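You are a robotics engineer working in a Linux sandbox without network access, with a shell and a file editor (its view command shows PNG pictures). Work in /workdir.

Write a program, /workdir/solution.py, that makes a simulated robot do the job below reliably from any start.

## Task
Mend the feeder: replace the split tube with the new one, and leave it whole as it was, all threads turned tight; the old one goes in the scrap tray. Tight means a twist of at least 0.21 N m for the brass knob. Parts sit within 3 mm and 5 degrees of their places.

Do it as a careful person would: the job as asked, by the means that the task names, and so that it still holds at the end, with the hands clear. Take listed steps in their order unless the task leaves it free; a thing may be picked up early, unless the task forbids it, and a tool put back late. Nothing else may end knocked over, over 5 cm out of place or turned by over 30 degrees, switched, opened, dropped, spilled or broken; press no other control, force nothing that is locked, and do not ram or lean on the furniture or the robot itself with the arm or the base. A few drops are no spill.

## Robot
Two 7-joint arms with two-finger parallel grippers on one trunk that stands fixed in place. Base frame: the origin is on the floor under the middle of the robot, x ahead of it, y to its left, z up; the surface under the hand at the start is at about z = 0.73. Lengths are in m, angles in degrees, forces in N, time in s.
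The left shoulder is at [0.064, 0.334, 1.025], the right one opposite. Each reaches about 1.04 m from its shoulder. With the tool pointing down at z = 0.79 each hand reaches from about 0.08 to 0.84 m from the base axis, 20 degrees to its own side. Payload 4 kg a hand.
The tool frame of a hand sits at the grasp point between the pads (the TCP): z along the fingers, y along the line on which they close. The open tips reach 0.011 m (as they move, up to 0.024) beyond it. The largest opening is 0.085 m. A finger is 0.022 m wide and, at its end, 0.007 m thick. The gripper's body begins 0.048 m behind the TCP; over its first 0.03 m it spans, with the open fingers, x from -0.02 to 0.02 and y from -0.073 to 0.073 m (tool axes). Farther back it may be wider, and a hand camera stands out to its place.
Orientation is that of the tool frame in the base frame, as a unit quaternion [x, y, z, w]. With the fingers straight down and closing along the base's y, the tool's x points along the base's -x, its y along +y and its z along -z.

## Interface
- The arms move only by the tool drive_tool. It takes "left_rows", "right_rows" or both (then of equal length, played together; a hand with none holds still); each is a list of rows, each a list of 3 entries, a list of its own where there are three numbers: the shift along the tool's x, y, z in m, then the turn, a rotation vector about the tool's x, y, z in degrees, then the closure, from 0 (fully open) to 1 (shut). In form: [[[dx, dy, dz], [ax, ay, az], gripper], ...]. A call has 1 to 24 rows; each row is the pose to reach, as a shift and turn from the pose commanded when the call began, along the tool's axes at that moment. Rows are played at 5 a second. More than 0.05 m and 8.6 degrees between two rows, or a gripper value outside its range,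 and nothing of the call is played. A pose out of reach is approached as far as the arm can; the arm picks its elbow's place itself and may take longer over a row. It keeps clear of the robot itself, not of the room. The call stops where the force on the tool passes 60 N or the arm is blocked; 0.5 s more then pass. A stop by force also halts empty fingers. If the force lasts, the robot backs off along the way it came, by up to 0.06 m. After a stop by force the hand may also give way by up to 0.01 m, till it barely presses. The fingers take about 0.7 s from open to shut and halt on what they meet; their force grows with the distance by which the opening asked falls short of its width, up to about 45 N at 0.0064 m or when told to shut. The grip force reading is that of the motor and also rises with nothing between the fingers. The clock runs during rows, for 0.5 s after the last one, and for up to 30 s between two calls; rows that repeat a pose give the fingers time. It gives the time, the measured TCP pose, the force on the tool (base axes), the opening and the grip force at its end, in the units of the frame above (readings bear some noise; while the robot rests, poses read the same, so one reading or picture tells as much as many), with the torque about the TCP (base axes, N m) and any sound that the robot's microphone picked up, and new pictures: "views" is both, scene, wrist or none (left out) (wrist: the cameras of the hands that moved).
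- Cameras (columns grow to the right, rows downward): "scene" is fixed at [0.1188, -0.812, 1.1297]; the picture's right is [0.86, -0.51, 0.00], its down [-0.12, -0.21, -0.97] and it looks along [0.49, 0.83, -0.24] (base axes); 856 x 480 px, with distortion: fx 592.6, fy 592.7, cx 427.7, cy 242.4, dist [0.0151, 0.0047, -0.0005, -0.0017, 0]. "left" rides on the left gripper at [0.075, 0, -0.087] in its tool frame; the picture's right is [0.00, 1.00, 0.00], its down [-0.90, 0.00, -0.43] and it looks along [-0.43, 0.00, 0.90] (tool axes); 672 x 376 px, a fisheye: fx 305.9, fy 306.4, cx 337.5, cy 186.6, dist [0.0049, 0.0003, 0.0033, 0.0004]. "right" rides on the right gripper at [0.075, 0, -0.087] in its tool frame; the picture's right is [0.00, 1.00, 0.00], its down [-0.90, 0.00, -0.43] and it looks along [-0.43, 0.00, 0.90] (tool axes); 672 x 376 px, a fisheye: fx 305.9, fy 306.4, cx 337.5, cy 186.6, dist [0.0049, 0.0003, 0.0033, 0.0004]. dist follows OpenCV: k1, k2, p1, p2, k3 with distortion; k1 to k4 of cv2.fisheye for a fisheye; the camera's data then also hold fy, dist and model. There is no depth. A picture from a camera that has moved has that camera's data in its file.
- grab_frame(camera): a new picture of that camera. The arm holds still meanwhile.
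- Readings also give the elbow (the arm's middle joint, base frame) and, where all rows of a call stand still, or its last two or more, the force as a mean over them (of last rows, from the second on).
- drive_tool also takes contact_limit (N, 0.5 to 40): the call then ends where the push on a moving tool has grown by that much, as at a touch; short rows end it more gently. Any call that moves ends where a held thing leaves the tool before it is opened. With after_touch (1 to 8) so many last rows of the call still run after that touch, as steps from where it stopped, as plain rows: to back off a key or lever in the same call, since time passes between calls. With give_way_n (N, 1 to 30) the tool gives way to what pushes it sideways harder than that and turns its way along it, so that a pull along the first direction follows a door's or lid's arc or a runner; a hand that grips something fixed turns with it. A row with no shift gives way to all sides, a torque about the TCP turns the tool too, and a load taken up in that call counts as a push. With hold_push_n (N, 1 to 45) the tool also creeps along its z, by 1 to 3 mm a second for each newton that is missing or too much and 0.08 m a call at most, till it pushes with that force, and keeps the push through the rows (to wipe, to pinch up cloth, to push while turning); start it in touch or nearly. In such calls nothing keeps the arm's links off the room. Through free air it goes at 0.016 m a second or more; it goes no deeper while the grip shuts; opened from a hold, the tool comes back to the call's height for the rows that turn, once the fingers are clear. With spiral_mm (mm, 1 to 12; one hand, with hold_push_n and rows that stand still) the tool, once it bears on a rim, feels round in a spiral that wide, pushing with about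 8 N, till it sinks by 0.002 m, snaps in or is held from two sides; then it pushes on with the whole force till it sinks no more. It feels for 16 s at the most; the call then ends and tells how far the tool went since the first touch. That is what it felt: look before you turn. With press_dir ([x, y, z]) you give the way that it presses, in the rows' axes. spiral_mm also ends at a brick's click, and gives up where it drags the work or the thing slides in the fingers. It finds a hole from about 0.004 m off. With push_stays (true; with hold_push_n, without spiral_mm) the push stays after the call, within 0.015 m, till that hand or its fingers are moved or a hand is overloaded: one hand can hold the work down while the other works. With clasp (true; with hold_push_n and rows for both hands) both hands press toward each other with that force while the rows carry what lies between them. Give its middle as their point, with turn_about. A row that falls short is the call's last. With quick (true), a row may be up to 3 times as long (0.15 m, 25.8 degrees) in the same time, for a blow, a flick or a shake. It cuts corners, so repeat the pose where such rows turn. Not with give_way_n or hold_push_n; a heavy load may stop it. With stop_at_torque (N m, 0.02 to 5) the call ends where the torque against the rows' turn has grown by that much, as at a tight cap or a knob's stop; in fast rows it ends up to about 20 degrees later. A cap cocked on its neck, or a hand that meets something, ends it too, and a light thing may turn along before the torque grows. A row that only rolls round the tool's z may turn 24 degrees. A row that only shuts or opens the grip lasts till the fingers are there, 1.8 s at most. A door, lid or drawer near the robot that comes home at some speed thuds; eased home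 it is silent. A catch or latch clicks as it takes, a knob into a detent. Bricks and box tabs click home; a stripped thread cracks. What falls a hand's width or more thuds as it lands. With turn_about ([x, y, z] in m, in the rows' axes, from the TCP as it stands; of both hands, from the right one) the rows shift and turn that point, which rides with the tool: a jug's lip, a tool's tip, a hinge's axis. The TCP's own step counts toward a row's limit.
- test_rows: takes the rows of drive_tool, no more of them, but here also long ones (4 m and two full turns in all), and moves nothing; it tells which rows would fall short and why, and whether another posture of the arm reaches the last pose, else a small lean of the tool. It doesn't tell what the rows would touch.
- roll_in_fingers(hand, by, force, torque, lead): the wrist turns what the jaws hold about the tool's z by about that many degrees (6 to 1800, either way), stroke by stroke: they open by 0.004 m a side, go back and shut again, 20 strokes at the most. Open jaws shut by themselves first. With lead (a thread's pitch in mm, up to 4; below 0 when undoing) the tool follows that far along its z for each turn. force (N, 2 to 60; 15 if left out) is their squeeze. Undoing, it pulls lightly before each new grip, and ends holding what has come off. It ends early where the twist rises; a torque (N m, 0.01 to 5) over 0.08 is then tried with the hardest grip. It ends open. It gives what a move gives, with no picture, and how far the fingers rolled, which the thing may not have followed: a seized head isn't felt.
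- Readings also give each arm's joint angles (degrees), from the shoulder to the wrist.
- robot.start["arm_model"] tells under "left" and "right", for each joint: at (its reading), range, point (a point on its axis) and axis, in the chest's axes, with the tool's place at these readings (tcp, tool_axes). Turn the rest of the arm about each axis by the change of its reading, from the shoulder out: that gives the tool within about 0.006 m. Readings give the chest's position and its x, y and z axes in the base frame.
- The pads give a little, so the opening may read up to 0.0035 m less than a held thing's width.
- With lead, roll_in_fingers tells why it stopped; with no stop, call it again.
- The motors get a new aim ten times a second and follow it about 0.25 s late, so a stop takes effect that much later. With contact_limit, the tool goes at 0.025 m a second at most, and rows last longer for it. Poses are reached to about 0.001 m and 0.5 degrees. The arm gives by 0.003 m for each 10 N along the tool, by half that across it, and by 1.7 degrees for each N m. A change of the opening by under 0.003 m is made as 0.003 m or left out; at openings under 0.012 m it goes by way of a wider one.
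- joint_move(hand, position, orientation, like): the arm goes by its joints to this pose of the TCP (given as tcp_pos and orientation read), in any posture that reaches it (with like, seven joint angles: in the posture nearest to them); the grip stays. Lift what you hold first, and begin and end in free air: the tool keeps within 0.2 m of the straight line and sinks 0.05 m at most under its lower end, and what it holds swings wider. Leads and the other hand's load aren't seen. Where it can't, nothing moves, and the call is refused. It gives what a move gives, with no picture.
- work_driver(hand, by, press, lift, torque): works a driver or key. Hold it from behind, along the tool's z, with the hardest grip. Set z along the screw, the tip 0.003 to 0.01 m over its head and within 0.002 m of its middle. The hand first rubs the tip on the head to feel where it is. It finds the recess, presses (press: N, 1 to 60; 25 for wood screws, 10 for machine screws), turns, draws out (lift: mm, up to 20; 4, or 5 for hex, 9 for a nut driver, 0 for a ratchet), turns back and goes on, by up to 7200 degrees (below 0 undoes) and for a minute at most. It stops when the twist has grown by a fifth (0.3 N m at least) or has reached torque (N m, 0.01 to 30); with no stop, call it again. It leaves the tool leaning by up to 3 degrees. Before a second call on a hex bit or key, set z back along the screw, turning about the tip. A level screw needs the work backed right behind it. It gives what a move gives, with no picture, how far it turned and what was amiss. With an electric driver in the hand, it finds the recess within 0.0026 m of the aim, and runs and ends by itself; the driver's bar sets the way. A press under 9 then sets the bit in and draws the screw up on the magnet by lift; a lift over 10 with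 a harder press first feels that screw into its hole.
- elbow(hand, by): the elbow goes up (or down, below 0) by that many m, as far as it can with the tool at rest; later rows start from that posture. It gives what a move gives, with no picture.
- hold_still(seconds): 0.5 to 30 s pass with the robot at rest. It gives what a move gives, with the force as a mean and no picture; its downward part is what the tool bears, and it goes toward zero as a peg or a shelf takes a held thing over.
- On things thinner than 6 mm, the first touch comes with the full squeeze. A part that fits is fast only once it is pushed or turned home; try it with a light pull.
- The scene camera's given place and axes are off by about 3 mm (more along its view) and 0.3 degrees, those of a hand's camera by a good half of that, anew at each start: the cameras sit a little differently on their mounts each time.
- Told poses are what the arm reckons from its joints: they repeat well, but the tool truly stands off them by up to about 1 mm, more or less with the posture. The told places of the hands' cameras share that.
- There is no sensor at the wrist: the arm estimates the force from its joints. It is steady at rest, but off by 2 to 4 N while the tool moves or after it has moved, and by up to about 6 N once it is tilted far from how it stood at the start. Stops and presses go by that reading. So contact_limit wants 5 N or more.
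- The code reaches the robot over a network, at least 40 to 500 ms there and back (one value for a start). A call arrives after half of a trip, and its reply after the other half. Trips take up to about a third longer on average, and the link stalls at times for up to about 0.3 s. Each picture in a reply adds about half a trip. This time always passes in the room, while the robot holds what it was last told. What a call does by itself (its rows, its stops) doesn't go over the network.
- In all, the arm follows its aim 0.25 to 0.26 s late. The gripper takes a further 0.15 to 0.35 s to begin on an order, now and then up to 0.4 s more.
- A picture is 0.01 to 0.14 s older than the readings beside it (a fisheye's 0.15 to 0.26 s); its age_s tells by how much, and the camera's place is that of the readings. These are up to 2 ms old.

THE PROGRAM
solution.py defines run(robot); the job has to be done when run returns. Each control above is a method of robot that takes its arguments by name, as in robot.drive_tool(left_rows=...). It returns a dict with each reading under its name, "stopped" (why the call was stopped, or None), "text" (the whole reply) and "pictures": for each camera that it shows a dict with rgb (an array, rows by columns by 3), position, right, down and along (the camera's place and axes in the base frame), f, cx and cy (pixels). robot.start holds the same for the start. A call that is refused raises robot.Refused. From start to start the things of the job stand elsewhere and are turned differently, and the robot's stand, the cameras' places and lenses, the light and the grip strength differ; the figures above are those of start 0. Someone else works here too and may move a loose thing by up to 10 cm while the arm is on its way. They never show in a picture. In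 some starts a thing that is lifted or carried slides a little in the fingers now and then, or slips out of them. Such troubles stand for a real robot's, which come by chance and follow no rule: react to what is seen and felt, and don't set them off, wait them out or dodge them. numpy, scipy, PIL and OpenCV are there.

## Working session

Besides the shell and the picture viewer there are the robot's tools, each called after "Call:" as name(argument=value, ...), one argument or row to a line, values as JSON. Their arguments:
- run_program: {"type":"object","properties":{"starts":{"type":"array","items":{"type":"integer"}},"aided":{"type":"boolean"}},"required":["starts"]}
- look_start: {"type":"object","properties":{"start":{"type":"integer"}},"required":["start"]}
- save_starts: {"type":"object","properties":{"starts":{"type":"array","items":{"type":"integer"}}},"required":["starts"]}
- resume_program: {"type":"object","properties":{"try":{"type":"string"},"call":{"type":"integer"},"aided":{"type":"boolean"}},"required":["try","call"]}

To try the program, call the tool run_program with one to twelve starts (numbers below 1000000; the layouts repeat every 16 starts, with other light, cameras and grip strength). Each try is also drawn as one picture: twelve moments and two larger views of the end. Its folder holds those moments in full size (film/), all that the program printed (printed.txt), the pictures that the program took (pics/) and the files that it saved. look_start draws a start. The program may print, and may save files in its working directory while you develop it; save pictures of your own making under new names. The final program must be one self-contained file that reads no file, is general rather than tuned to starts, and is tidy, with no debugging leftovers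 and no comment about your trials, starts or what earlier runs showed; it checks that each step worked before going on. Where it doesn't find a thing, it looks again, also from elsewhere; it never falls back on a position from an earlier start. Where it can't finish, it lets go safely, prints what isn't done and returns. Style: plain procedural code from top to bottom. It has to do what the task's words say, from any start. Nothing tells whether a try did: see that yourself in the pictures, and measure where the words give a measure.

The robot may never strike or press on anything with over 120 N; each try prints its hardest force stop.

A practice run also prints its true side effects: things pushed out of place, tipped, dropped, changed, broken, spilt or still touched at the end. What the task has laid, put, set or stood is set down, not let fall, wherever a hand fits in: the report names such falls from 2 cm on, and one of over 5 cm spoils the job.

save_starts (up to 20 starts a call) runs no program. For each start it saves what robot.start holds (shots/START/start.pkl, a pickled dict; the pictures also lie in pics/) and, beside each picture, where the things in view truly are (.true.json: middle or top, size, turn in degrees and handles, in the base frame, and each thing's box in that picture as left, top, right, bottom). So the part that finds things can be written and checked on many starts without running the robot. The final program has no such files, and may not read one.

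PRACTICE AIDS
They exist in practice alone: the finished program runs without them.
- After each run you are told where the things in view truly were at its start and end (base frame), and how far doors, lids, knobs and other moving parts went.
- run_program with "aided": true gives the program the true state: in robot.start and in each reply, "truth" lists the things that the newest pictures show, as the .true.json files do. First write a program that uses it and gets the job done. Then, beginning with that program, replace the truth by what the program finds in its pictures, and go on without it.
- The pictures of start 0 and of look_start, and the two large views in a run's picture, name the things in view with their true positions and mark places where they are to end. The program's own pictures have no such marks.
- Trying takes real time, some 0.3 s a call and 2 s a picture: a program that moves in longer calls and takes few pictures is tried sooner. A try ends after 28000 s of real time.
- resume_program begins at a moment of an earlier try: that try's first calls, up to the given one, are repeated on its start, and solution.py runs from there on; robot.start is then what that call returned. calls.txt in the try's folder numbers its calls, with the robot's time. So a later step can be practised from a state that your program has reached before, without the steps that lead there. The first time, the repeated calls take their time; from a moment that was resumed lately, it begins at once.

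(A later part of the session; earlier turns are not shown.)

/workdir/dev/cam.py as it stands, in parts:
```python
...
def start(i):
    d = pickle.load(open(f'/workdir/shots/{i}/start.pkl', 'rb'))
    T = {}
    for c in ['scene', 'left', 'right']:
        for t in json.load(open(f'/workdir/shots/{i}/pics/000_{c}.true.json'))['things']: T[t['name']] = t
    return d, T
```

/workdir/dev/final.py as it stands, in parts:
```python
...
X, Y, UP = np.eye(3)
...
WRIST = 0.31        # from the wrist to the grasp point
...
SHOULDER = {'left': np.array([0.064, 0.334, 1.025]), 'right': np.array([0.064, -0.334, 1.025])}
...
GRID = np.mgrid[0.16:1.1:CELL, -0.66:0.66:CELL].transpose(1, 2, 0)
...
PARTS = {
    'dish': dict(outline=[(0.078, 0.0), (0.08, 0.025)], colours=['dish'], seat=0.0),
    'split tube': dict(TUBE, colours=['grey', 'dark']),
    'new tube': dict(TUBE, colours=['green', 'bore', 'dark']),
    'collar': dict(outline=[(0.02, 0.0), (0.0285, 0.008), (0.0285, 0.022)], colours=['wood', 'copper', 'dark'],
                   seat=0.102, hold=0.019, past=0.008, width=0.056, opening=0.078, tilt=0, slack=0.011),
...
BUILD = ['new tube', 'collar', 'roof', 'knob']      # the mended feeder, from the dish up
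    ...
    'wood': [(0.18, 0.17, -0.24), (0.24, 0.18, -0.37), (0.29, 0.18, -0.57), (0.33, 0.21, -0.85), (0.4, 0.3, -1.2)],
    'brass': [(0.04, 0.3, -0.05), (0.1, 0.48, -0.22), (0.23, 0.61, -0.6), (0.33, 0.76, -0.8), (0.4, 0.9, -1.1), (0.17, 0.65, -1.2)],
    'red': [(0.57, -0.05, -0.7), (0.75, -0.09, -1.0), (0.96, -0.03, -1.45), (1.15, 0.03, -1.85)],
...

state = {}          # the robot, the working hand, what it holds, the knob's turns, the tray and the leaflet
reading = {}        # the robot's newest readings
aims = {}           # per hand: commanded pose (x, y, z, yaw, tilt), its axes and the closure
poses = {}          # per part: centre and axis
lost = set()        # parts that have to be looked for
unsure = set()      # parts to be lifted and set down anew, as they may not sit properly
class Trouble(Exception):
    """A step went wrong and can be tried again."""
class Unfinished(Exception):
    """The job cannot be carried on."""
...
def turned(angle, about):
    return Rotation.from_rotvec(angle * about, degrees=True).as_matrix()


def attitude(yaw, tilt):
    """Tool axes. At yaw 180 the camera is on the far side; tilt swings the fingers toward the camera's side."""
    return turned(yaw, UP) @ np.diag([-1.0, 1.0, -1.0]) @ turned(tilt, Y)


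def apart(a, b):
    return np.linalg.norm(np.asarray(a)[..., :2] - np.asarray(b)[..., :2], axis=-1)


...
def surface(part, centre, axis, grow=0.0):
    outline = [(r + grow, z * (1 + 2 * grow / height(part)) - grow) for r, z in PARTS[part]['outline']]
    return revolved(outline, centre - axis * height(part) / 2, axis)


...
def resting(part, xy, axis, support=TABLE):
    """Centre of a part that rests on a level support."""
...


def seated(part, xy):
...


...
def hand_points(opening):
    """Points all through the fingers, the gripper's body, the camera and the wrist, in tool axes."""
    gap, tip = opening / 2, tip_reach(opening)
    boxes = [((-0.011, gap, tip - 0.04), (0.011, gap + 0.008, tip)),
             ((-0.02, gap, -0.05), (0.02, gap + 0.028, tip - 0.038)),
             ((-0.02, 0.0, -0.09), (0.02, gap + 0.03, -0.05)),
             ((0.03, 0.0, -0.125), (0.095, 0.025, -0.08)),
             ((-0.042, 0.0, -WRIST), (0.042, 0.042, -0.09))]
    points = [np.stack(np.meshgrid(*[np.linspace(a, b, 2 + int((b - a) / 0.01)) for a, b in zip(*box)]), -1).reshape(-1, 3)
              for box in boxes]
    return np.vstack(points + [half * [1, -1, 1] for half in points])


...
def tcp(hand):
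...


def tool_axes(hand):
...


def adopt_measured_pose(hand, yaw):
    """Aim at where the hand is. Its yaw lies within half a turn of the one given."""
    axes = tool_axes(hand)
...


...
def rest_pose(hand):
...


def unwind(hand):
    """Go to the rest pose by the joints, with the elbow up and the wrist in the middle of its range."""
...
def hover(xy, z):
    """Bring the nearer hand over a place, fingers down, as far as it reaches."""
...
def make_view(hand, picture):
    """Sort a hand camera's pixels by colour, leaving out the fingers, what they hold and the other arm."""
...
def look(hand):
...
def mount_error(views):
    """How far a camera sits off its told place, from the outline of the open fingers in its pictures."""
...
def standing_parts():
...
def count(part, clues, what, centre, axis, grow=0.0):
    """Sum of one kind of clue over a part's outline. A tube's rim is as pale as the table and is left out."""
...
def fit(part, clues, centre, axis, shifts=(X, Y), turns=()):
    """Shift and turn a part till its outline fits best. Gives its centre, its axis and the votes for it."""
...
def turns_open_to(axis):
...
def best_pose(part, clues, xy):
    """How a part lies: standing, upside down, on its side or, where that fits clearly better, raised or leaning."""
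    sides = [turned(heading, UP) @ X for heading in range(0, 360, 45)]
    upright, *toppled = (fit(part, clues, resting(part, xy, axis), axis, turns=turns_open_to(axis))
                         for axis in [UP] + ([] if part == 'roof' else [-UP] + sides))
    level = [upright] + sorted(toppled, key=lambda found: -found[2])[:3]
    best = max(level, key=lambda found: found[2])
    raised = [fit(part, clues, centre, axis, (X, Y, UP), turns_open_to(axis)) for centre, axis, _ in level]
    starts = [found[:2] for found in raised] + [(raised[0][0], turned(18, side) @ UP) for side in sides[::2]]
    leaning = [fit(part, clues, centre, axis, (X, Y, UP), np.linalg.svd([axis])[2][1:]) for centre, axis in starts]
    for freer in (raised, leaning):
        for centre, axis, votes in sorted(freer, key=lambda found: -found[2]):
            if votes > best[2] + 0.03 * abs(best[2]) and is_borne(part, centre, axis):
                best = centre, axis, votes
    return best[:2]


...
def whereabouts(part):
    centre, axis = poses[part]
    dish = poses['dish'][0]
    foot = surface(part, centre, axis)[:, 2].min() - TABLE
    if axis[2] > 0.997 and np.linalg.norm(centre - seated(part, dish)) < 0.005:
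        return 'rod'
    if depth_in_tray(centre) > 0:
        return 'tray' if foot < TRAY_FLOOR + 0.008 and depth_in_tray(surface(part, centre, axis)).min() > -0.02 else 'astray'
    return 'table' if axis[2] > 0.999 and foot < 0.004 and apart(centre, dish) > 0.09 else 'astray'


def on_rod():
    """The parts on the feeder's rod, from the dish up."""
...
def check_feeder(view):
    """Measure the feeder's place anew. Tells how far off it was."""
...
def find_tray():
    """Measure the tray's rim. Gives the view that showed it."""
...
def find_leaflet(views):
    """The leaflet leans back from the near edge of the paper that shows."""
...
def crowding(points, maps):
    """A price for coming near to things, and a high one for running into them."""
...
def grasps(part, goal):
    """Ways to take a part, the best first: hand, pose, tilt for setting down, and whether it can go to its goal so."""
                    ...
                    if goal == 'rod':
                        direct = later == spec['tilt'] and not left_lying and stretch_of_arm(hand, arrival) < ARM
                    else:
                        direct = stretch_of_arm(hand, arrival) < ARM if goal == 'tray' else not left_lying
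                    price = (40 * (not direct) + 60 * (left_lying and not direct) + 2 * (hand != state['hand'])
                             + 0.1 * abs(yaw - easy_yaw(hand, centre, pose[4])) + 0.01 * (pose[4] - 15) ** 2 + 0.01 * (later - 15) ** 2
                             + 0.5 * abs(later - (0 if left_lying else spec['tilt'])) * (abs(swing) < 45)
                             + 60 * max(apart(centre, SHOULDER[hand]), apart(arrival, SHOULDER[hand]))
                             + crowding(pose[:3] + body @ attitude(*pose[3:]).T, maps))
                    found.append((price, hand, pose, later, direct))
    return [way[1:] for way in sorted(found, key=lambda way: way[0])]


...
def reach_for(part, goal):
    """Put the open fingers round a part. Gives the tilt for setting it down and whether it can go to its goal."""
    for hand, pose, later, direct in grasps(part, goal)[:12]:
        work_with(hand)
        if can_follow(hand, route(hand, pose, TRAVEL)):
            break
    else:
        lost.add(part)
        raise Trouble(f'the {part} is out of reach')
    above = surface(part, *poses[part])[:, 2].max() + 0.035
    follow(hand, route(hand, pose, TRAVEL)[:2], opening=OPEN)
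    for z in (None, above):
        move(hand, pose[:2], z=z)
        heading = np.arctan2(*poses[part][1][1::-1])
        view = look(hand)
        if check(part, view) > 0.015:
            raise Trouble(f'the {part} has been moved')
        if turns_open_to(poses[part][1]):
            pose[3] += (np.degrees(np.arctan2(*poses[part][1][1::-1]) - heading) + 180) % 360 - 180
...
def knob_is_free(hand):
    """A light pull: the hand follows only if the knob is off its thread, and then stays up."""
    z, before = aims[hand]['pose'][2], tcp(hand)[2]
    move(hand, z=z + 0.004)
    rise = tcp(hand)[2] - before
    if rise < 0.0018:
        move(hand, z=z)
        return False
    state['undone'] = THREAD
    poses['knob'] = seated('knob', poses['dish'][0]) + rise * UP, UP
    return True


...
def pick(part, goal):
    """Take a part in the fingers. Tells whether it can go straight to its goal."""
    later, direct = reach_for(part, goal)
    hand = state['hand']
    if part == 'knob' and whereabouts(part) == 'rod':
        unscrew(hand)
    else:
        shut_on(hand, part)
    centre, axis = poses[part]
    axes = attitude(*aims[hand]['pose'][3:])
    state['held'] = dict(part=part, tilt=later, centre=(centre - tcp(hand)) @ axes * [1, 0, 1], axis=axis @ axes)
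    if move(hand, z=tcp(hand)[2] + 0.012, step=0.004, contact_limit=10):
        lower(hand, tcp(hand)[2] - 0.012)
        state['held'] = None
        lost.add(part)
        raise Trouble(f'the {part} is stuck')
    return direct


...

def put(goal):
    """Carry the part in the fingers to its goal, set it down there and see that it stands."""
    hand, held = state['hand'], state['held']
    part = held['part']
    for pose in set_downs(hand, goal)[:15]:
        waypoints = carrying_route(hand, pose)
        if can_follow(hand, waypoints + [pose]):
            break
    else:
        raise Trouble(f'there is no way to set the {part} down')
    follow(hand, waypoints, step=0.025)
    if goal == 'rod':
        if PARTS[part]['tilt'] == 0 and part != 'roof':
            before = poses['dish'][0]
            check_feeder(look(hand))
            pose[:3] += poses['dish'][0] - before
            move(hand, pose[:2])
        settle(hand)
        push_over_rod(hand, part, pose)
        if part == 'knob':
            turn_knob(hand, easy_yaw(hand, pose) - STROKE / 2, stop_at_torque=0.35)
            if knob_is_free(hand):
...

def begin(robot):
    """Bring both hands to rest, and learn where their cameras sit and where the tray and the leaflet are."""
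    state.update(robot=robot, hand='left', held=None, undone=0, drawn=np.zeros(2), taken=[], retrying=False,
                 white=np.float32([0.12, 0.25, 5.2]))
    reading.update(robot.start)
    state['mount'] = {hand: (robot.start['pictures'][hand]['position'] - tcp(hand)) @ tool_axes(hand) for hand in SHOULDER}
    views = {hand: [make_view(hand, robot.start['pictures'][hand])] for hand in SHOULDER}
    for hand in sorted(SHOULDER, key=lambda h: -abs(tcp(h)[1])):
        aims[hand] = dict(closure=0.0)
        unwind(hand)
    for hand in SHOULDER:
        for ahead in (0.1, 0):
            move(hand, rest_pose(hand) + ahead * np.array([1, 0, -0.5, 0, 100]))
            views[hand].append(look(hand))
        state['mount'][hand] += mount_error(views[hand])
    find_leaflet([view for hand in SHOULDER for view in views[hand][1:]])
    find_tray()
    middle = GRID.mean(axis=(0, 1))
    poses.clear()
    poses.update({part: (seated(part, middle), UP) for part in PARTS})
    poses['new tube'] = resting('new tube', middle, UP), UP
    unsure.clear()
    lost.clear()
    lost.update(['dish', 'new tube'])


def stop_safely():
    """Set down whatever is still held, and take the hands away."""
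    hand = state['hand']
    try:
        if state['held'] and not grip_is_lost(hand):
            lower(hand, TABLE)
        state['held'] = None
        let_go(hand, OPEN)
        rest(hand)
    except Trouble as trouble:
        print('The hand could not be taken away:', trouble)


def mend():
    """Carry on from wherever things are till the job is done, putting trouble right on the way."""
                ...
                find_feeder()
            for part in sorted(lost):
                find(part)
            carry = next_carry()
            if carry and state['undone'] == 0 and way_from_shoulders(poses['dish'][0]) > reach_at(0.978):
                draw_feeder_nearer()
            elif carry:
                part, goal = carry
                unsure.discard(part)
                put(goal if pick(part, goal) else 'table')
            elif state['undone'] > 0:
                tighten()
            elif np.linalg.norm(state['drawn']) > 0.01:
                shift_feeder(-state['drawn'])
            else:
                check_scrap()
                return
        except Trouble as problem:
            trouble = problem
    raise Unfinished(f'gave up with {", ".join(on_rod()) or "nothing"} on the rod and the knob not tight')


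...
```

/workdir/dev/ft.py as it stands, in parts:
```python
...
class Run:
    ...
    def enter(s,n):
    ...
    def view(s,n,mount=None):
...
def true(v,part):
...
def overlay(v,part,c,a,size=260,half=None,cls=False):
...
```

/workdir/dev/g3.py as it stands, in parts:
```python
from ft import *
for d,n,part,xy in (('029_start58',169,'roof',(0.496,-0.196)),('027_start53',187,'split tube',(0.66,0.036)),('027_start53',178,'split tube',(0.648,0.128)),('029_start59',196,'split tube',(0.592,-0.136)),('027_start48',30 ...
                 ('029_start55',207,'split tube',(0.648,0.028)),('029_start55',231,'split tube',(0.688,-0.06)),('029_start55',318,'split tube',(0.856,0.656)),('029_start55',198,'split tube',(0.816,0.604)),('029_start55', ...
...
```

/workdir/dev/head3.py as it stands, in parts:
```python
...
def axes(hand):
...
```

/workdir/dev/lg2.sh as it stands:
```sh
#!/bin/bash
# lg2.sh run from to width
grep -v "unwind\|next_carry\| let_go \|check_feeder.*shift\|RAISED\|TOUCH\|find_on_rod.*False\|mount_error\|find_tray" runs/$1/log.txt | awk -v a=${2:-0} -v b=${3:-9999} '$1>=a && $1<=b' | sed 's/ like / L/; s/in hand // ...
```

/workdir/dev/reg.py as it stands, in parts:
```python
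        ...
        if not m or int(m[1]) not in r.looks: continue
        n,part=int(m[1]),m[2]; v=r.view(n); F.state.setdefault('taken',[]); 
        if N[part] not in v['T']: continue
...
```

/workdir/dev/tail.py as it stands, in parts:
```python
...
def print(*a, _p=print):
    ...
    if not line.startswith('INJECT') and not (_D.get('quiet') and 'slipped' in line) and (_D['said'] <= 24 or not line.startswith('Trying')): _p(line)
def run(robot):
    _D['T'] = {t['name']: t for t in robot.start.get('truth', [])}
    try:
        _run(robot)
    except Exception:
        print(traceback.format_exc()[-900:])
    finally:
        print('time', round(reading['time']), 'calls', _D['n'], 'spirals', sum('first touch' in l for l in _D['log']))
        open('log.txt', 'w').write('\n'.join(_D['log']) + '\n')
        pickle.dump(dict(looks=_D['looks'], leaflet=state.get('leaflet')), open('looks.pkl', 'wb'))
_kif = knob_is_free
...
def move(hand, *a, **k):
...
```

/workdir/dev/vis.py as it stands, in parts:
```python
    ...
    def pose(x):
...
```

```bash
cd /workdir && dev/lg2.sh 036_start72 90 700 150 | grep -v " check \|examine\|sighting" | head -64
```

```text
 95  192.8 recover the knob slipped out of the fingers 
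109  213.6 find knob [0.552, -0.203, 0.74] [0.319, -0.889, 0.328] err [-1.1, 0.6, -4.5] tilt 86 astray 
120  229.1 pick roof table True right [0.513, -0.104, 0.918, 207.036, 0.0] later 0 err [-0.0, -0.7, 0.0] tilt 0 [51.1, 37.4, 41.8, 86.5, -26.4, 66.2, 
124  235.0   ! ['heard: thud'] [0.603, -0.243, 0.886]
125  236.5 INJECT roof [0.603, -0.243, 0.886]
129  244.7 recover the roof slipped out of the fingers 
143  263.6 find roof [0.575, -0.222, 0.764] [0.0, 0.0, 1.0] err [-4.1, 6.9, -0.4] tilt 11 astray 
157  283.1 pick collar table True right [0.514, -0.105, 0.875, 207.098, 0.0] later 0 err [0.3, -0.4, 0.7] tilt 0 [53.9, 42.6, 47.0, 89.6, -33.5, 62.9,
161  289.0   ! ['heard: thud'] [0.491, 0.012, 0.844]
162  290.9 INJECT collar [0.491, 0.012, 0.844]
166  299.8 recover the collar slipped out of the fingers 
180  318.6 find collar [0.486, -0.055, 0.758] [0.0, 0.0, -1.0] err [-1.6, 1.0, -3.2] tilt 158 astray 
195  344.5 pick split tube tray True left [0.514, -0.106, 0.838, 105.73, 40.0] later 40 err [0.3, 0.7, -0.2] tilt 0 [8.3, 49.7, -36.6, 100.8, -11.5, 6
222  383.9 pick collar table False right [0.488, -0.051, 0.784, 253.444, -20.0] later 70 err [1.8, -1.6, 2.6] tilt 158 [32.3, 56.3, -14.6, 72.0, 23.5,
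230  399.1 MOVED wooden collar [0.639, -0.363, 0.758] [0.626, -0.394, 0.741] 0
246  424.2 MOVED wooden collar [0.626, -0.394, 0.741] [0.635, -0.415, 0.741] 0
250  431.5 recover the fingers did not close on the collar 
264  452.2 find collar [0.636, -0.414, 0.741] [0.0, 0.0, 1.0] err [0.6, 0.7, 0.0] tilt 0 table 
278  473.5 recover the fingers met something on their way to the roof 
294  495.9 find roof [0.575, -0.222, 0.764] [0.0, 0.0, 1.0] err [-4.4, 6.2, -0.4] tilt 11 astray 
308  514.6 MOVED copper roof [0.578, -0.227, 0.764] [0.576, -0.219, 0.764] 11
309  516.2 pick roof table True right [0.575, -0.221, 0.808, 192.388, 0.0] later 0 err [-1.5, 0.8, -1.9] tilt 3 [37.6, 50.6, 45.3, 89.4, -40.4, 57.2, 
328  541.0 pick knob table True right [0.551, -0.205, 0.768, 107.334, -20.841] later 50 err [-3.3, 0.0, 4.9] tilt 86 [30.7, 59.3, 51.2, 91.5, -65.5, 7
331  545.1 INJECT knob [0.551, -0.205, 0.912]
338  558.5 recover the knob slipped out of the fingers 
352  577.0 find knob [0.532, -0.222, 0.743] [0.0, 0.0, 1.0] err [-0.1, 0.1, 0.5] tilt 0 table 
364  597.6 pick new tube rod True right [0.487, -0.343, 0.827, 228.809, 40.0] later 40 err [-0.5, -0.3, -0.5] tilt 0 [-25.5, 35.8, 4.6, 127.9, -83.4, 
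375  618.0 push_over_rod new tube dz 0.0 err [-0.0, -0.3, -0.0] tilt 0 
396  644.5 pick collar rod True right [0.636, -0.415, 0.774, 172.004, 0.0] later 0 err [0.9, -0.8, -0.6] tilt 0 [0.1, 53.2, 16.6, 76.0, -16.6, 52.8, 1
400  651.0 INJECT collar [0.568, -0.242, 0.865]
404  659.2 recover the collar slipped out of the fingers 
418  676.4 find collar [0.587, -0.298, 0.746] [-0.409, -0.104, 0.906] err [-0.2, 0.9, -2.0] tilt 24 astray 
432  697.2 pick collar table True right [0.579, -0.302, 0.776, 199.668, 24.984] later 0 err [-1.8, -0.8, 1.8] tilt 24 [-11.7, 41.4, -13.4, 116.0, -49.
436  702.4 INJECT collar [0.564, -0.211, 0.811]
440  711.1 recover the collar slipped out of the fingers 
454  730.9 find collar [0.585, -0.211, 0.741] [0.0, 0.0, 1.0] err [-0.2, 0.1, 0.0] tilt 0 table 
471  753.8 pick collar rod True right [0.585, -0.211, 0.773, 173.3, 0.0] later 0 err [-0.5, -0.8, 0.7] tilt 0 [35.8, 54.2, 41.7, 87.2, -41.4, 54.8, 12
481  768.5 push_over_rod collar dz -0.1 err [0.3, 0.1, 0.1] tilt 0 
502  793.6 pick roof rod True right [0.642, -0.279, 0.793, 185.507, 0.0] later 0 err [-0.2, -0.8, -0.0] tilt 0 [24.4, 56.2, 39.5, 75.3, -37.0, 61.4, 2
504  795.6   ! ['stopped in row 5 (right hand): the held thing left the tool'] [0.642, -0.28, 0.904]
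508  803.8 recover the roof slipped out of the fingers 
522  821.0 find roof [0.643, -0.289, 0.751] [0.0, 0.0, 1.0] err [-0.1, 0.1, 0.0] tilt 0 table 
534  838.0 pick roof rod True right [0.643, -0.289, 0.794, 184.455, 0.0] later 0 err [-0.5, -0.1, -0.3] tilt 0 [25.4, 57.1, 43.7, 75.5, -40.5, 63.2, 2
542  850.8 push_over_rod roof dz 0.0 err [-0.2, 0.0, -0.0] tilt 0 
563  880.0 recover the fingers met something on their way to the knob 
577  897.9 find knob [0.531, -0.221, 0.743] [0.0, 0.0, 1.0] err [-0.6, 1.0, 0.5] tilt 0 table 
596  927.8 recover the fingers met something on their way to the knob 
610  947.7 find knob [0.532, -0.221, 0.743] [0.0, 0.0, 1.0] err [0.2, 0.9, 0.5] tilt 0 table 
627  972.0 recover the fingers met something on their way to the knob 
641  992.8 find knob [0.532, -0.221, 0.743] [0.0, 0.0, 1.0] err [-0.3, 0.9, 0.5] tilt 0 table 
657 1013.2 MOVED copper roof [0.514, -0.105, 0.876] [0.514, -0.104, 0.88] 1
657 1013.2 pick knob rod True right [0.531, -0.222, 0.77, 103.573, 0.0] later 0 err [-0.0, 0.3, 0.1] tilt 1 [50.2, 63.4, 68.9, 100.2, -65.6, 67.2, -36
659 1015.8 MOVED copper roof [0.514, -0.104, 0.88] [0.514, -0.105, 0.875] 0
666 1025.3 push_over_rod knob dz -0.3 err [0.4, -0.5, 0.3] tilt 0 
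669 1030.4 pull False 0.4 undone 2015
```

```bash
cd /workdir && awk '$1>=550 && $1<=660' runs/036_start72/log.txt | grep "TOUCH\|RAISED\|MOVED\|let_go" | cut -c1-170
```

```text
557  869.4   ! drive_tool ['stopped in row 8 (right hand): TOUCH'] [0.533, -0.222, 0.77]
558  870.9   ! drive_tool ['stopped in row 3 (right hand): TOUCH'] [0.534, -0.221, 0.769]
558  870.9 pick RAISED the fingers met something on their way to the knob like 0.88
561  875.9 let_go right [0.533, -0.222, 0.96, 103.478, 0.0] [51.7, 41.8, 70.3, 87.8, -39.9, 78.6, -54.6] 
589  912.5   ! drive_tool ['stopped in row 7 (right hand): TOUCH'] [0.533, -0.222, 0.771]
590  914.0   ! drive_tool ['stopped in row 3 (right hand): TOUCH'] [0.534, -0.222, 0.77]
590  914.0 pick RAISED the fingers met something on their way to the knob like 0.877
593  919.2 let_go right [0.533, -0.222, 0.96, 103.594, 0.0] [54.2, 48.2, 81.3, 87.6, -47.7, 85.2, -48.3] 
621  961.0   ! drive_tool ['stopped in row 7 (right hand): TOUCH'] [0.533, -0.223, 0.77]
622  962.5   ! drive_tool ['stopped in row 3 (right hand): TOUCH'] [0.533, -0.223, 0.767]
622  962.5 pick RAISED the fingers met something on their way to the knob like 0.88
625  967.9 let_go right [0.532, -0.222, 0.96, 103.559, 0.0] [52.4, 42.6, 72.2, 87.8, -40.8, 79.4, -53.6] 
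650 1004.3   ! drive_tool ['stopped in row 7 (right hand): TOUCH'] [0.532, -0.222, 0.771]
651 1005.8   ! drive_tool ['stopped in row 3 (right hand): TOUCH'] [0.532, -0.223, 0.767]
657 1013.2 MOVED copper roof [0.514, -0.105, 0.876] [0.514, -0.104, 0.88] 1
659 1015.8 MOVED copper roof [0.514, -0.104, 0.88] [0.514, -0.105, 0.875] 0
```

```bash
cd /workdir/dev && python - <<'E'
s=open('final.py').read()
def rep(a,b,n=1):
    global s
    assert s.count(a)==n,(s.count(a),a)
    s=s.replace(a,b)
rep("((-0.042, 0.0, -WRIST), (0.042, 0.042, -0.09))]","((-0.052, 0.0, -WRIST), (0.052, 0.045, -0.082))]")
rep("apart(centre, dish) > 0.09 else","apart(centre, dish) > 0.13 else")
rep("if rise < 0.0018:","if rise < 0.0014:")
rep("'brass': [(0.04, 0.3, -0.05),","'brass': [(-0.03, 0.2, 0.22), (0.04, 0.3, -0.05),")
rep("""                             + crowding(pose[:3] + body @ attitude(*pose[3:]).T, maps))
""","""                             + crowding(pose[:3] + body @ attitude(*pose[3:]).T, maps)
                             + 30 * sum(np.trace(axes.T @ attitude(*pose[3:])) > 2.5 for axes in state['tried'].get(part, [])))
""")
rep("""    above = surface(part, *poses[part])[:, 2].max() + 0.035
""","""    state['tried'].setdefault(part, []).append(attitude(*pose[3:]))
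    above = surface(part, *poses[part])[:, 2].max() + 0.035
""")
rep("""        raise Trouble(f'the {part} is stuck')
    return direct""","""        raise Trouble(f'the {part} is stuck')
    state['tried'].clear()
    return direct""")
rep("taken=[], retrying=False,","taken=[], tried={}, retrying=False,")
rep("""                unsure.discard(part)
""","""                if goal == 'rod' and hides_feeder(part):
                    check_feeder(look(hover(poses['dish'][0], 0.99)))
                unsure.discard(part)
""")
rep("""        if PARTS[part]['tilt'] == 0 and part != 'roof':
""","""        if not hides_feeder(part):
""")
rep("""def put(goal):""","""def hides_feeder(part):
    \"\"\"With a big part in the fingers the camera cannot see the feeder.\"\"\"
    return part in ('new tube', 'roof')


def put(goal):""")
open('final.py','w').write(s)
E
sed -i "s/F.state.setdefault('taken',\[\])/F.state.setdefault('tried',{})/" reg.py; python reg.py /workdir/runs/032_start6[0-3]; grep -n "tried" final.py
```

```text
('collar', 'rod') 12 L min/med 0.88 0.89 err med/max 1.4 1.9
('collar', 'table') 11 L min/med 0.75 0.93 err med/max 1.8 2.7
('knob', 'rod') 27 L min/med 0.74 0.78 err med/max 1.5 3.3
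('knob', 'table') 14 L min/med 0.73 0.75 err med/max 1.1 1.7
('new tube', 'rod') 4 L min/med 0.78 0.81 err med/max 1.6 1.9
('new tube', 'table') 8 L min/med 0.76 0.81 err med/max 1.1 1.4
('roof', 'rod') 12 L min/med 0.79 0.95 err med/max 1.2 1.6
('roof', 'table') 12 L min/med 0.94 0.97 err med/max 0.9 2.8
('split tube', 'rod') 8 L min/med 0.81 0.88 err med/max 0.7 1.7
('split tube', 'tray') 8 L min/med 0.67 0.81 err med/max 3.7 11.8
71:    """A step went wrong and can be tried again."""
845:                             + 30 * sum(np.trace(axes.T @ attitude(*pose[3:])) > 2.5 for axes in state['tried'].get(part, [])))
916:    state['tried'].setdefault(part, []).append(attitude(*pose[3:]))
1006:    state['tried'].clear()
1193:    state.update(robot=robot, hand='left', held=None, undone=0, drawn=np.zeros(2), taken=[], tried={}, retrying=False,
```

```bash
cd /workdir/dev && python - <<'E'
s=open('final.py').read()
def rep(a,b,n=1):
    global s
    assert s.count(a)==n,(s.count(a),a)
    s=s.replace(a,b)
a=s.index('def begin(robot):'); b=s.index('def stop_safely():')
s=s[:a]+'''def begin(robot):
    """The feeder is whole and shut, and it and the new tube have yet to be found."""
    for record in (state, reading, aims, poses, lost, unsure):
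        record.clear()
    state.update(robot=robot, hand='left', held=None, undone=0, drawn=np.zeros(2), taken=[], tried={}, retrying=False,
                 white=np.float32([0.12, 0.25, 5.2]))
    reading.update(robot.start)
    for hand in SHOULDER:
        aims[hand] = dict(closure=0.0)
        adopt_measured_pose(hand, 180)
    middle = GRID.mean(axis=(0, 1))
    poses.update({part: (seated(part, middle), UP) for part in PARTS})
    lost.update(['dish', 'new tube'])


def look_round(pictures):
    """Bring both hands to rest, and learn where their cameras sit and where the tray and the leaflet are."""
    state['mount'] = {hand: (pictures[hand]['position'] - tcp(hand)) @ tool_axes(hand) for hand in SHOULDER}
    views = {hand: [make_view(hand, pictures[hand])] for hand in SHOULDER}
    for hand in sorted(SHOULDER, key=lambda hand: -abs(tcp(hand)[1])):
        unwind(hand)
    for hand in SHOULDER:
        for ahead in (0.1, 0):
            move(hand, rest_pose(hand) + ahead * np.array([1, 0, -0.5, 0, 100]))
            views[hand].append(look(hand))
        state['mount'][hand] += mount_error(views[hand])
    find_leaflet([view for hand in SHOULDER for view in views[hand][1:]])
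    find_tray()


def left_undone():
    steps = [f'the {part} is not on the feeder' for part in BUILD if part not in on_rod()]
    if 'split tube' not in standing_parts() or whereabouts('split tube') != 'tray':
        steps.insert(0, 'the split tube is not in the scrap tray')
    if state['undone'] > 0:
        steps.append('the knob is not tight')
    return steps


'''+s[b:]
rep('''    raise Unfinished(f'gave up with {", ".join(on_rod()) or "nothing"} on the rod and the knob not tight')''','''    raise Unfinished('too many steps went wrong')''')
a=s.index('def run(robot):')
s=s[:a]+'''def run(robot):
    begin(robot)
    try:
        look_round(robot.start['pictures'])
        mend()
        print('The feeder is mended and the split tube is in the scrap tray.')
    except (Trouble, Unfinished) as reason:
        print('Not done:', '; '.join([str(reason)] + left_undone()))
        stop_safely()
'''
rep('''state = {}          # the robot, the working hand, what it holds, the knob's turns, the tray and the leaflet
''','''# robot; hand: the one at work; held: its part; undone: degrees that the knob is off tight; tray; leaflet;
# drawn: how far the feeder has been shifted; taken: spots that were not free; tried: grasps that failed;
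# retrying: a step has just gone wrong; mount: the cameras' places on the hands; white: the table's colour.
state = {}
''')
open('final.py','w').write(s)
E
cd .. && cat dev/final.py dev/tail.py dev/inject.py > solution.py; python -c "import solution"
```

```text
(no output)
```

Call:
run_program(
  starts=[78,79,80,81,82,83],
  aided=true,
)

```text
start 78: the program ran to its end; ended at 1259 s after 790 calls; force stops 0; side effects: none; picture: runs/037_start78/film.png
truly, at the start (base frame, m): feeder dish middle [0.723, -0.177, 0.819], turned -4.0 degrees; new tube middle [0.665, -0.433, 0.78], turned 66.0 degrees; copper roof middle [0.723, -0.177, 0.875], turned -4.0 degrees; brass knob middle [0.723, -0.177, 0.909], turned -4.0 degrees; split tube middle [0.723, -0.177, 0.79], turned -4.0 degrees; feeder scrap top [0.73, 0.15, 0.734], turned -90.0 degrees
truly, at the end (base frame, m): feeder dish middle [0.724, -0.176, 0.819], turned -5.0 degrees; new tube middle [0.724, -0.175, 0.79], turned 55.0 degrees; copper roof middle [0.724, -0.176, 0.875], turned -72.0 degrees; brass knob middle [0.724, -0.176, 0.909], turned -18.0 degrees; split tube middle [0.732, 0.15, 0.784], turned -10.0 degrees; feeder scrap top [0.73, 0.15, 0.734], turned -90.0 degrees
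Trying again: the split tube is not where it should be
Trying again: the split tube is not where it should be
Trying again: the fingers did not close on the collar
Trying again: the collar has been moved
Trying again: the split tube did not come to rest on the tray
The feeder is mended and the split tube is in the scrap tray.
time 1259 calls 790 spirals 0

start 79: the program ran to its end; ended at 1056 s after 699 calls; force stops 0; side effects: none; picture: runs/037_start79/film.png
truly, at the start (base frame, m): feeder dish middle [0.536, -0.055, 0.819], turned -77.0 degrees; new tube middle [0.703, -0.103, 0.78], turned 41.0 degrees; copper roof middle [0.536, -0.055, 0.875], turned -77.0 degrees; brass knob middle [0.536, -0.055, 0.909], turned -77.0 degrees; split tube middle [0.536, -0.055, 0.79], turned -77.0 degrees; feeder scrap top [0.63, 0.25, 0.734], turned -90.0 degrees; scrap tray middle [0.63, 0.25, 0.747], turned -90.0 degrees
truly, at the end (base frame, m): feeder dish middle [0.536, -0.055, 0.819], turned -77.0 degrees; new tube middle [0.536, -0.054, 0.79], turned 82.0 degrees; copper roof middle [0.536, -0.054, 0.875], turned -68.0 degrees; brass knob middle [0.536, -0.055, 0.909], turned -16.0 degrees; split tube middle [0.635, 0.256, 0.784], turned -50.0 degrees; feeder scrap top [0.63, 0.25, 0.734], turned -90.0 degrees; scrap tray middle [0.63, 0.25, 0.747], turned -90.0 degrees
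Trying again: something has been moved: roof
Trying again: the feeder is not where it was
The feeder is mended and the split tube is in the scrap tray.
time 1056 calls 699 spirals 0

start 80: the program ran to its end; ended at 1200 s after 762 calls; force stops 0; side effects: none; picture: runs/037_start80/film.png
truly, at the start (base frame, m): feeder dish middle [0.581, -0.167, 0.819], turned -157.0 degrees; new tube middle [0.538, -0.373, 0.78], turned 92.0 degrees; copper roof middle [0.581, -0.167, 0.875], turned -157.0 degrees; brass knob middle [0.581, -0.167, 0.909], turned -157.0 degrees; split tube middle [0.581, -0.167, 0.79], turned -157.0 degrees; feeder scrap top [0.63, 0.2, 0.734], turned -90.0 degrees; scrap tray middle [0.63, 0.2, 0.747], turned -90.0 degrees; bird feeder leaflet middle [0.865, 0.029, 0.863], turned -83.0 degrees
truly, at the end (base frame, m): feeder dish middle [0.581, -0.168, 0.819], turned -158.0 degrees; new tube middle [0.582, -0.167, 0.79], turned -128.0 degrees; copper roof middle [0.58, -0.169, 0.875], turned -140.0 degrees; brass knob middle [0.581, -0.168, 0.909], turned -165.0 degrees; split tube middle [0.635, 0.206, 0.784], turned -170.0 degrees; feeder scrap top [0.63, 0.201, 0.734], turned -90.0 degrees
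Trying again: the fingers met something on their way to the new tube
Trying again: the fingers met something on their way to the new tube
Trying again: the fingers met something on their way to the new tube
Trying again: the fingers met something on their way to the new tube
Trying again: the fingers met something on their way to the new tube
The feeder is mended and the split tube is in the scrap tray.
time 1199 calls 762 spirals 0

start 81: the program ran to its end; ended at 945 s after 615 calls; force stops 0; side effects: feeder roof was dropped, not set down; feeder knob was dropped, not set down; picture: runs/037_start81/film.png
truly, at the start (base frame, m): feeder dish middle [0.509, 0.07, 0.819], turned -78.0 degrees; new tube middle [0.521, -0.095, 0.78], turned 131.0 degrees; copper roof middle [0.509, 0.07, 0.875], turned -78.0 degrees; brass knob middle [0.509, 0.07, 0.909], turned -78.0 degrees; split tube middle [0.509, 0.07, 0.79], turned -78.0 degrees; feeder scrap top [0.63, 0.3, 0.734], turned -90.0 degrees
truly, at the end (base frame, m): feeder dish middle [0.508, 0.068, 0.819], turned -76.0 degrees; new tube middle [0.509, 0.068, 0.79], turned -143.0 degrees; copper roof middle [0.509, 0.069, 0.875], turned -67.0 degrees; brass knob middle [0.508, 0.068, 0.909], turned -43.0 degrees; split tube middle [0.642, 0.303, 0.784], turned -42.0 degrees; feeder scrap top [0.63, 0.3, 0.734], turned -90.0 degrees; scrap tray middle [0.63, 0.3, 0.747], turned -90.0 degrees
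The feeder is mended and the split tube is in the scrap tray.
time 945 calls 615 spirals 0

start 82: the program ran to its end; ended at 1124 s after 664 calls; force stops 0; side effects: feeder roof was dropped, not set down; picture: runs/037_start82/film.png
truly, at the start (base frame, m): feeder dish middle [0.531, -0.07, 0.819], turned -79.0 degrees; new tube middle [0.488, -0.253, 0.78], turned 12.0 degrees; copper roof middle [0.531, -0.07, 0.875], turned -79.0 degrees; brass knob middle [0.531, -0.07, 0.909], turned -79.0 degrees; split tube middle [0.531, -0.07, 0.79], turned -79.0 degrees; feeder scrap top [0.63, 0.3, 0.734], turned -90.0 degrees; scrap tray middle [0.63, 0.3, 0.747], turned -90.0 degrees
truly, at the end (base frame, m): feeder dish middle [0.532, -0.07, 0.819], turned -79.0 degrees; new tube middle [0.531, -0.069, 0.79], turned 34.0 degrees; copper roof middle [0.531, -0.069, 0.875], turned -22.0 degrees; brass knob middle [0.532, -0.07, 0.909], turned -98.0 degrees; split tube middle [0.635, 0.306, 0.784], turned -48.0 degrees; feeder scrap top [0.63, 0.3, 0.734], turned -90.0 degrees; scrap tray middle [0.63, 0.3, 0.747], turned -90.0 degrees
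Trying again: the split tube is not where it should be
Trying again: the collar has been moved
Trying again: the collar has been moved
The feeder is mended and the split tube is in the scrap tray.
time 1123 calls 664 spirals 0

start 83: the program ran to its end; ended at 694 s after 447 calls; force stops 0; side effects: none; picture: runs/037_start83/film.png
truly, at the start (base frame, m): feeder dish middle [0.654, 0.028, 0.819], turned -138.0 degrees; new tube middle [0.644, -0.195, 0.78], turned 147.0 degrees; copper roof middle [0.654, 0.028, 0.875], turned -138.0 degrees; brass knob middle [0.654, 0.028, 0.909], turned -138.0 degrees; split tube middle [0.654, 0.028, 0.79], turned -138.0 degrees; feeder scrap top [0.73, 0.25, 0.734], turned -90.0 degrees; scrap tray middle [0.73, 0.25, 0.747], turned -90.0 degrees
truly, at the end (base frame, m): feeder dish middle [0.654, 0.028, 0.819], turned -138.0 degrees; new tube middle [0.655, 0.027, 0.79], turned 147.0 degrees; wooden collar middle [0.655, 0.028, 0.843], turned -146.0 degrees; copper roof middle [0.585, 0.003, 0.8], turned -124.0 degrees; brass knob middle [0.56, 0.179, 0.743], turned -122.0 degrees; split tube middle [0.736, 0.254, 0.784], turned -112.0 degrees; feeder scrap top [0.73, 0.25, 0.734], turned -90.0 degrees
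Trying again: the collar has been moved
Trying again: the collar has been moved
Not done: the roof was not found; the roof is not on the feeder; the knob is not on the feeder; the knob is not tight
time 693 calls 447 spirals 0
```

```bash
cd /workdir && dev/lg2.sh 037_start83 330 450 160 | tail -22; echo ====; dev/lg2.sh 037_start80 0 800 150 | grep -B6 -A3 "met something" | grep -v "examine\|sighting" | head -24; awk '/TOUCH/' runs/037_start80/log.txt | cut -c1-110 | sed -n 4,14p; echo ===; grep -B7 -A8 "recover something has been moved" runs/037_start79/log.txt | cut -c1-150
```

```text
332  528.0 check collar shift 0.4 L0.896 err [0.9, 0.6, 0.0] tilt 0 table 
334  530.1 check collar shift 0.4 L0.97 err [1.1, 0.3, 0.0] tilt 0 table 
339  537.9 pick collar rod True left [0.478, 0.154, 0.773, 156.522, 0.0] later 0 err [0.2, -0.6, 0.4] tilt 0 [-1.1, 48.1, -37.6, 103.2, 41.4, 43.8, -35.4] 
351  553.8 push_over_rod collar dz -0.3 err [0.4, -0.5, 0.3] tilt 0 
355  557.8 check collar shift 0.3 L0.878 err [0.3, 0.1, 0.0] tilt 0 rod 
361  562.5 check roof shift 0.2 L0.973 err [0.9, 0.5, 0.0] tilt 0 table 
363  564.3 check roof shift 0.4 L0.967 err [0.6, 0.4, 0.0] tilt 0 table 
374  576.8 pick roof rod True left [0.481, -0.06, 0.794, 136.645, 0.0] later 0 err [0.4, -0.4, -0.4] tilt 0 [23.0, 57.9, -40.8, 75.6, 39.5, 61.3, -26.3] 
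380  584.8 INJECT roof [0.656, 0.027, 0.974]
384  592.1 recover the roof slipped out of the fingers 
389  596.2 examine roof [0.624, 0.016]
397  608.0   sighting roof 0.386 [0.626, 0.021, 0.783] [0.0, 0.0, 1.0] err [41.4, 18.2, -16.6] tilt 67
403  617.9 examine roof [0.624, 0.016]
412  631.9   sighting roof 0.384 [0.627, 0.022, 0.784] [0.0, 0.0, 1.0] err [41.8, 18.5, -15.9] tilt 67
418  643.2 examine roof [0.616, 0.016]
427  658.0   sighting roof 0.389 [0.636, 0.02, 0.778] [0.513, 0.047, 0.857] err [51.3, 17.0, -22.1] tilt 67
433  669.2 examine roof [0.628, 0.024]
442  684.8   sighting roof 0.382 [0.626, 0.021, 0.783] [0.0, 0.0, 1.0] err [40.9, 17.5, -16.6] tilt 67
====
330  519.1 recover the new tube slipped out of the fingers 
344  536.1 find new tube [0.625, -0.282, 0.758] [0.859, 0.511, 0.0] err [-0.6, 0.5, 0.0] tilt 90 astray cpu 3.6
349  546.0 check new tube shift 2.0 L0.716 err [-1.7, 2.2, 0.0] tilt 90 astray 
351  547.9 check new tube shift 2.5 L0.796 err [0.3, 0.5, 0.0] tilt 90 astray 
360  561.8 recover the fingers met something on their way to the new tube 
376  583.2 find new tube [0.625, -0.281, 0.758] [0.854, 0.52, 0.0] err [-0.6, 0.7, 0.0] tilt 90 astray cpu 3.7
381  591.6 check new tube shift 1.1 L0.772 err [-1.1, 1.7, 0.0] tilt 90 astray 
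383  593.5 check new tube shift 1.3 L0.827 err [-0.6, 0.5, 0.0] tilt 90 astray 
393  615.3 recover the fingers met something on their way to the new tube 
407  633.8 find new tube [0.626, -0.281, 0.758] [0.862, 0.507, 0.0] err [-0.4, 0.8, 0.0] tilt 90 astray cpu 3.6
412  643.4 check new tube shift 1.4 L0.739 err [-1.4, 1.9, 0.0] tilt 90 astray 
414  646.1 check new tube shift 2.5 L0.793 err [0.6, 0.4, 0.0] tilt 90 astray 
421  658.7 recover the fingers met something on their way to the new tube 
437  680.2 find new tube [0.626, -0.281, 0.758] [0.854, 0.521, -0.0] err [-0.5, 0.5, 0.0] tilt 90 astray cpu 3.5
442  688.1 check new tube shift 0.3 L0.778 err [-0.7, 0.7, 0.0] tilt 90 astray 
444  690.0 check new tube shift 0.1 L0.834 err [-0.6, 0.7, 0.0] tilt 90 astray 
456  713.9 recover the fingers met something on their way to the new tube 
470  731.3 find new tube [0.626, -0.282, 0.758] [0.858, 0.514, -0.0] err [-0.1, 0.5, 0.0] tilt 90 astray cpu 3.6
475  741.9 check new tube shift 2.4 L0.72 err [-1.4, 2.4, 0.0] tilt 90 astray 
477  743.8 check new tube shift 2.5 L0.79 err [0.7, 1.1, 0.0] tilt 90 astray 
485  757.6 recover the fingers met something on their way to the new tube 
501  779.0 find new tube [0.625, -0.281, 0.758] [0.852, 0.524, 0.0] err [-0.9, 0.6, 0.0] tilt 90 astray cpu 3.5
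298  475.9   ! drive_tool ['stopped in row 3 (left hand): TOUCH'] [0.636, 0.204, 0.826]
356  555.9   ! drive_tool ['stopped in row 13 (right hand): TOUCH'] [0.656, -0.264, 0.767]
357  557.3   ! drive_tool ['stopped in row 2 (right hand): TOUCH'] [0.656, -0.264, 0.767]
386  599.6   ! drive_tool ['stopped in row 13 (right hand): TOUCH'] [0.655, -0.265, 0.767]
387  601.0   ! drive_tool ['stopped in row 2 (right hand): TOUCH'] [0.655, -0.265, 0.767]
417  653.0   ! drive_tool ['stopped in row 13 (right hand): TOUCH'] [0.658, -0.265, 0.767]
418  654.4   ! drive_tool ['stopped in row 2 (right hand): TOUCH'] [0.657, -0.265, 0.767]
449  697.9   ! drive_tool ['stopped in row 13 (right hand): TOUCH'] [0.656, -0.263, 0.767]
450  699.3   ! drive_tool ['stopped in row 2 (right hand): TOUCH'] [0.656, -0.263, 0.766]
481  750.8   ! drive_tool ['stopped in row 13 (right hand): TOUCH'] [0.657, -0.263, 0.767]
482  752.2   ! drive_tool ['stopped in row 2 (right hand): TOUCH'] [0.657, -0.263, 0.767]
===
215  350.1 check collar shift 13.2 like 0.783 err [0.6, 1.3, 0.0] tilt 0 table 
217  353.9 next_carry ('knob', 'table') 
221  357.4 check knob shift 0.7 like 0.862 err [-0.8, -0.2, -0.2] tilt 86 astray 
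222  359.4 MOVED copper roof [0.62, -0.22, 0.751] [0.676, -0.209, 0.751] 0
223  359.4 check knob shift 1.7 like 0.884 err [0.8, 0.3, -0.2] tilt 86 astray 
224  359.4 pick RAISED something has been moved: roof like 0.884
228  364.7 let_go right [0.54, -0.292, 0.96, 198.031, 0.0] [35.8, 34.4, 52.1, 87.6, -28.0, 72.1, 38.2] 
228  364.7 recover something has been moved: roof 
230  367.3 find_on_rod roof False like 0.0 
234  371.9 examine roof [0.668, -0.208]
242  382.9   sighting roof 0.912 [0.676, -0.208, 0.751] [0.0, 0.0, 1.0] err [-0.3, 0.9, 0.0] tilt 0
242  382.9 find roof [0.676, -0.208, 0.751] [0.0, 0.0, 1.0] err [-0.3, 0.9, 0.0] tilt 0 table 
242  382.9 next_carry ('knob', 'table') 
247  389.3 check knob shift 1.5 like 0.868 err [-0.7, 0.2, -0.2] tilt 86 astray 
249  391.3 check knob shift 2.1 like 0.883 err [1.5, 0.1, -0.2] tilt 86 astray 
258  402.2 pick knob table True right [0.542, -0.292, 0.77, 198.009, -30.0] later 60 in hand err [0.8, 0.2, -1.2] tilt 86 [22.5, 66.9, 35.8, 61.5, -22
```

```bash
cd /workdir && awk '$1>=345 && $1<=530' runs/037_start80/log.txt | grep "let_go\|pick new" | grep -v RAISED | cut -c1-170; cd dev; cat > g8.py <<'E'
from ft import *
r=Run('/workdir/runs/037_start80')
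for n in (349,381,412,442):
    r.enter(n); F.state['tried']={k:v[:-1] for k,v in F.state['tried'].items()}
    for g in F.grasps('new tube','table')[:2]: print(n,g[0],g[1].round(3),g[2:])
print({k:v[0].round(3) for k,v in F.poses.items()})
E
python g8.py
```

```text
360  561.8 let_go right [0.656, -0.264, 0.96, 210.61, 0.0] [27.7, 50.2, 53.7, 58.7, -38.6, 86.9, 46.7] 
390  605.5 let_go right [0.656, -0.264, 0.96, 30.5, 0.0] [33.8, 59.8, 80.4, 58.9, -58.9, 97.8, -124.5] 
421  658.7 let_go right [0.657, -0.264, 0.96, 210.339, 0.0] [26.5, 48.7, 48.5, 59.1, -34.3, 84.6, 44.0] 
453  703.8 let_go right [0.656, -0.263, 0.96, 30.68, 0.0] [33.7, 60.5, 81.9, 58.6, -60.5, 98.9, -124.1] 
485  757.6 let_go right [0.657, -0.263, 0.96, 210.854, 0.0] [26.2, 48.8, 48.4, 58.4, -34.4, 85.3, 44.5] 
518  806.5 pick new tube table False right [0.658, -0.264, 0.775, 210.472, 50.0] later 50 in hand err [1.8, -0.5, 0.4] tilt 90 [2.0, 53.1, 14.6, 116.6, -130.1, 50.1, 159.
525  819.9 let_go right [0.564, -0.378, 0.96, 222.106, 50.0] [-16.1, 27.2, 22.7, 115.0, -76.6, 61.1, 132.2] 
349 right [  0.655  -0.264   0.758 210.74    0.   ] (0, False)
349 right [  0.656  -0.264   0.758 210.74   10.   ] (10, False)
381 right [ 0.655 -0.263  0.758 31.351  0.   ] (0, False)
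381 right [ 0.655 -0.263  0.758 31.351 10.   ] (10, False)
412 right [  0.656  -0.263   0.758 210.472   0.   ] (0, False)
412 right [  0.656  -0.263   0.758 210.472  10.   ] (10, False)
442 right [ 0.655 -0.263  0.758 31.375  0.   ] (0, False)
442 right [ 0.655 -0.263  0.758 31.375 10.   ] (10, False)
{'dish': array([ 0.581, -0.167,  0.742]), 'split tube': array([0.635, 0.206, 0.784]), 'new tube': array([ 0.626, -0.281,  0.758]), 'collar': array([ 0.461, -0.28 ,  0.741]), 'roof': array([ 0.49 , -0.016,  0.751]), 'knob': array([ 0.64 , -0.319,  0.743])}
```

```bash
cd /workdir/dev && python - <<'E'
s=open('final.py').read()
def rep(a,b,n=1):
    global s
    assert s.count(a)==n,(s.count(a),a)
    s=s.replace(a,b)
rep("""    upright, *toppled = (fit(part, clues, resting(part, xy, axis), axis, turns=turns_open_to(axis))
                         for axis in [UP] + ([] if part == 'roof' else [-UP] + sides))
""","""    axes = [UP] + ([turned(55, side) @ UP for side in sides] if part == 'roof' else [-UP] + sides)
    upright, *toppled = (fit(part, clues, resting(part, xy, axis), axis, turns=turns_open_to(axis)) for axis in axes)
""")
open('final.py','w').write(s)
t=open('g3.py').read()
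a=t.index("for d,n,part,xy in"); b=t.index("    r=Run")
t=t[:a]+"""for d,n,part,xy in (('037_start83',397,'roof',(0.624,0.016)),('037_start83',427,'roof',(0.616,0.016)),('029_start58',169,'roof',(0.496,-0.196)),('029_start57',281,'roof',(0.484,0.016)),('036_start72',143,'roof',(0.575,-0.222)),('036_start74',142,'roof',(0.532,-0.172)),('036_start75',128,'roof',(0.524,0.0))):
"""+t[b:]
open('g3b.py','w').write(t)
E
python g3b.py
cat > g4.py <<'E'
from ft import *
rows=[]
for d,n,part in (('037_start83',397,'roof'),('036_start75',128,'roof')):
    r=Run('/workdir/runs/'+d); ns=[k for k in r.looks if k<=n][-3:]
    views=[r.view(k) for k in ns]
    rows.append(np.hstack([overlay(v,part,true(v,part),F.UP,size=220,half=150,cls=c) for c in (False,True) for v in views]))
Image.fromarray(np.vstack(rows)).save('/workdir/pics/z.png')
E
python g4.py
```

```text
037_start83 397 roof 0.86 True [-0.86 -0.36  0.37] [ 2.3  1.  -3.1] 67 0.9
037_start83 427 roof 0.87 True [-0.86 -0.36  0.37] [ 2.3  1.  -3.1] 67 0.9
029_start58 169 roof 0.94 True [-0.14  0.4   0.91] [-0.6 -0.  -0.3] 25 1.1
029_start57 281 roof 0.96 True [0. 0. 1.] [-0.4  0.2  0. ] 0 1.1
036_start72 143 roof 0.85 True [0. 0. 1.] [-4.1  7.1 -0.7] 11 1.0
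036_start74 142 roof 0.87 True [ 0.35 -0.19  0.92] [-1.2  1.3 -1.4] 24 1.1
036_start75 128 roof 0.34 True [0. 0. 1.] [0.8 0.  0. ] 180 1.1
```

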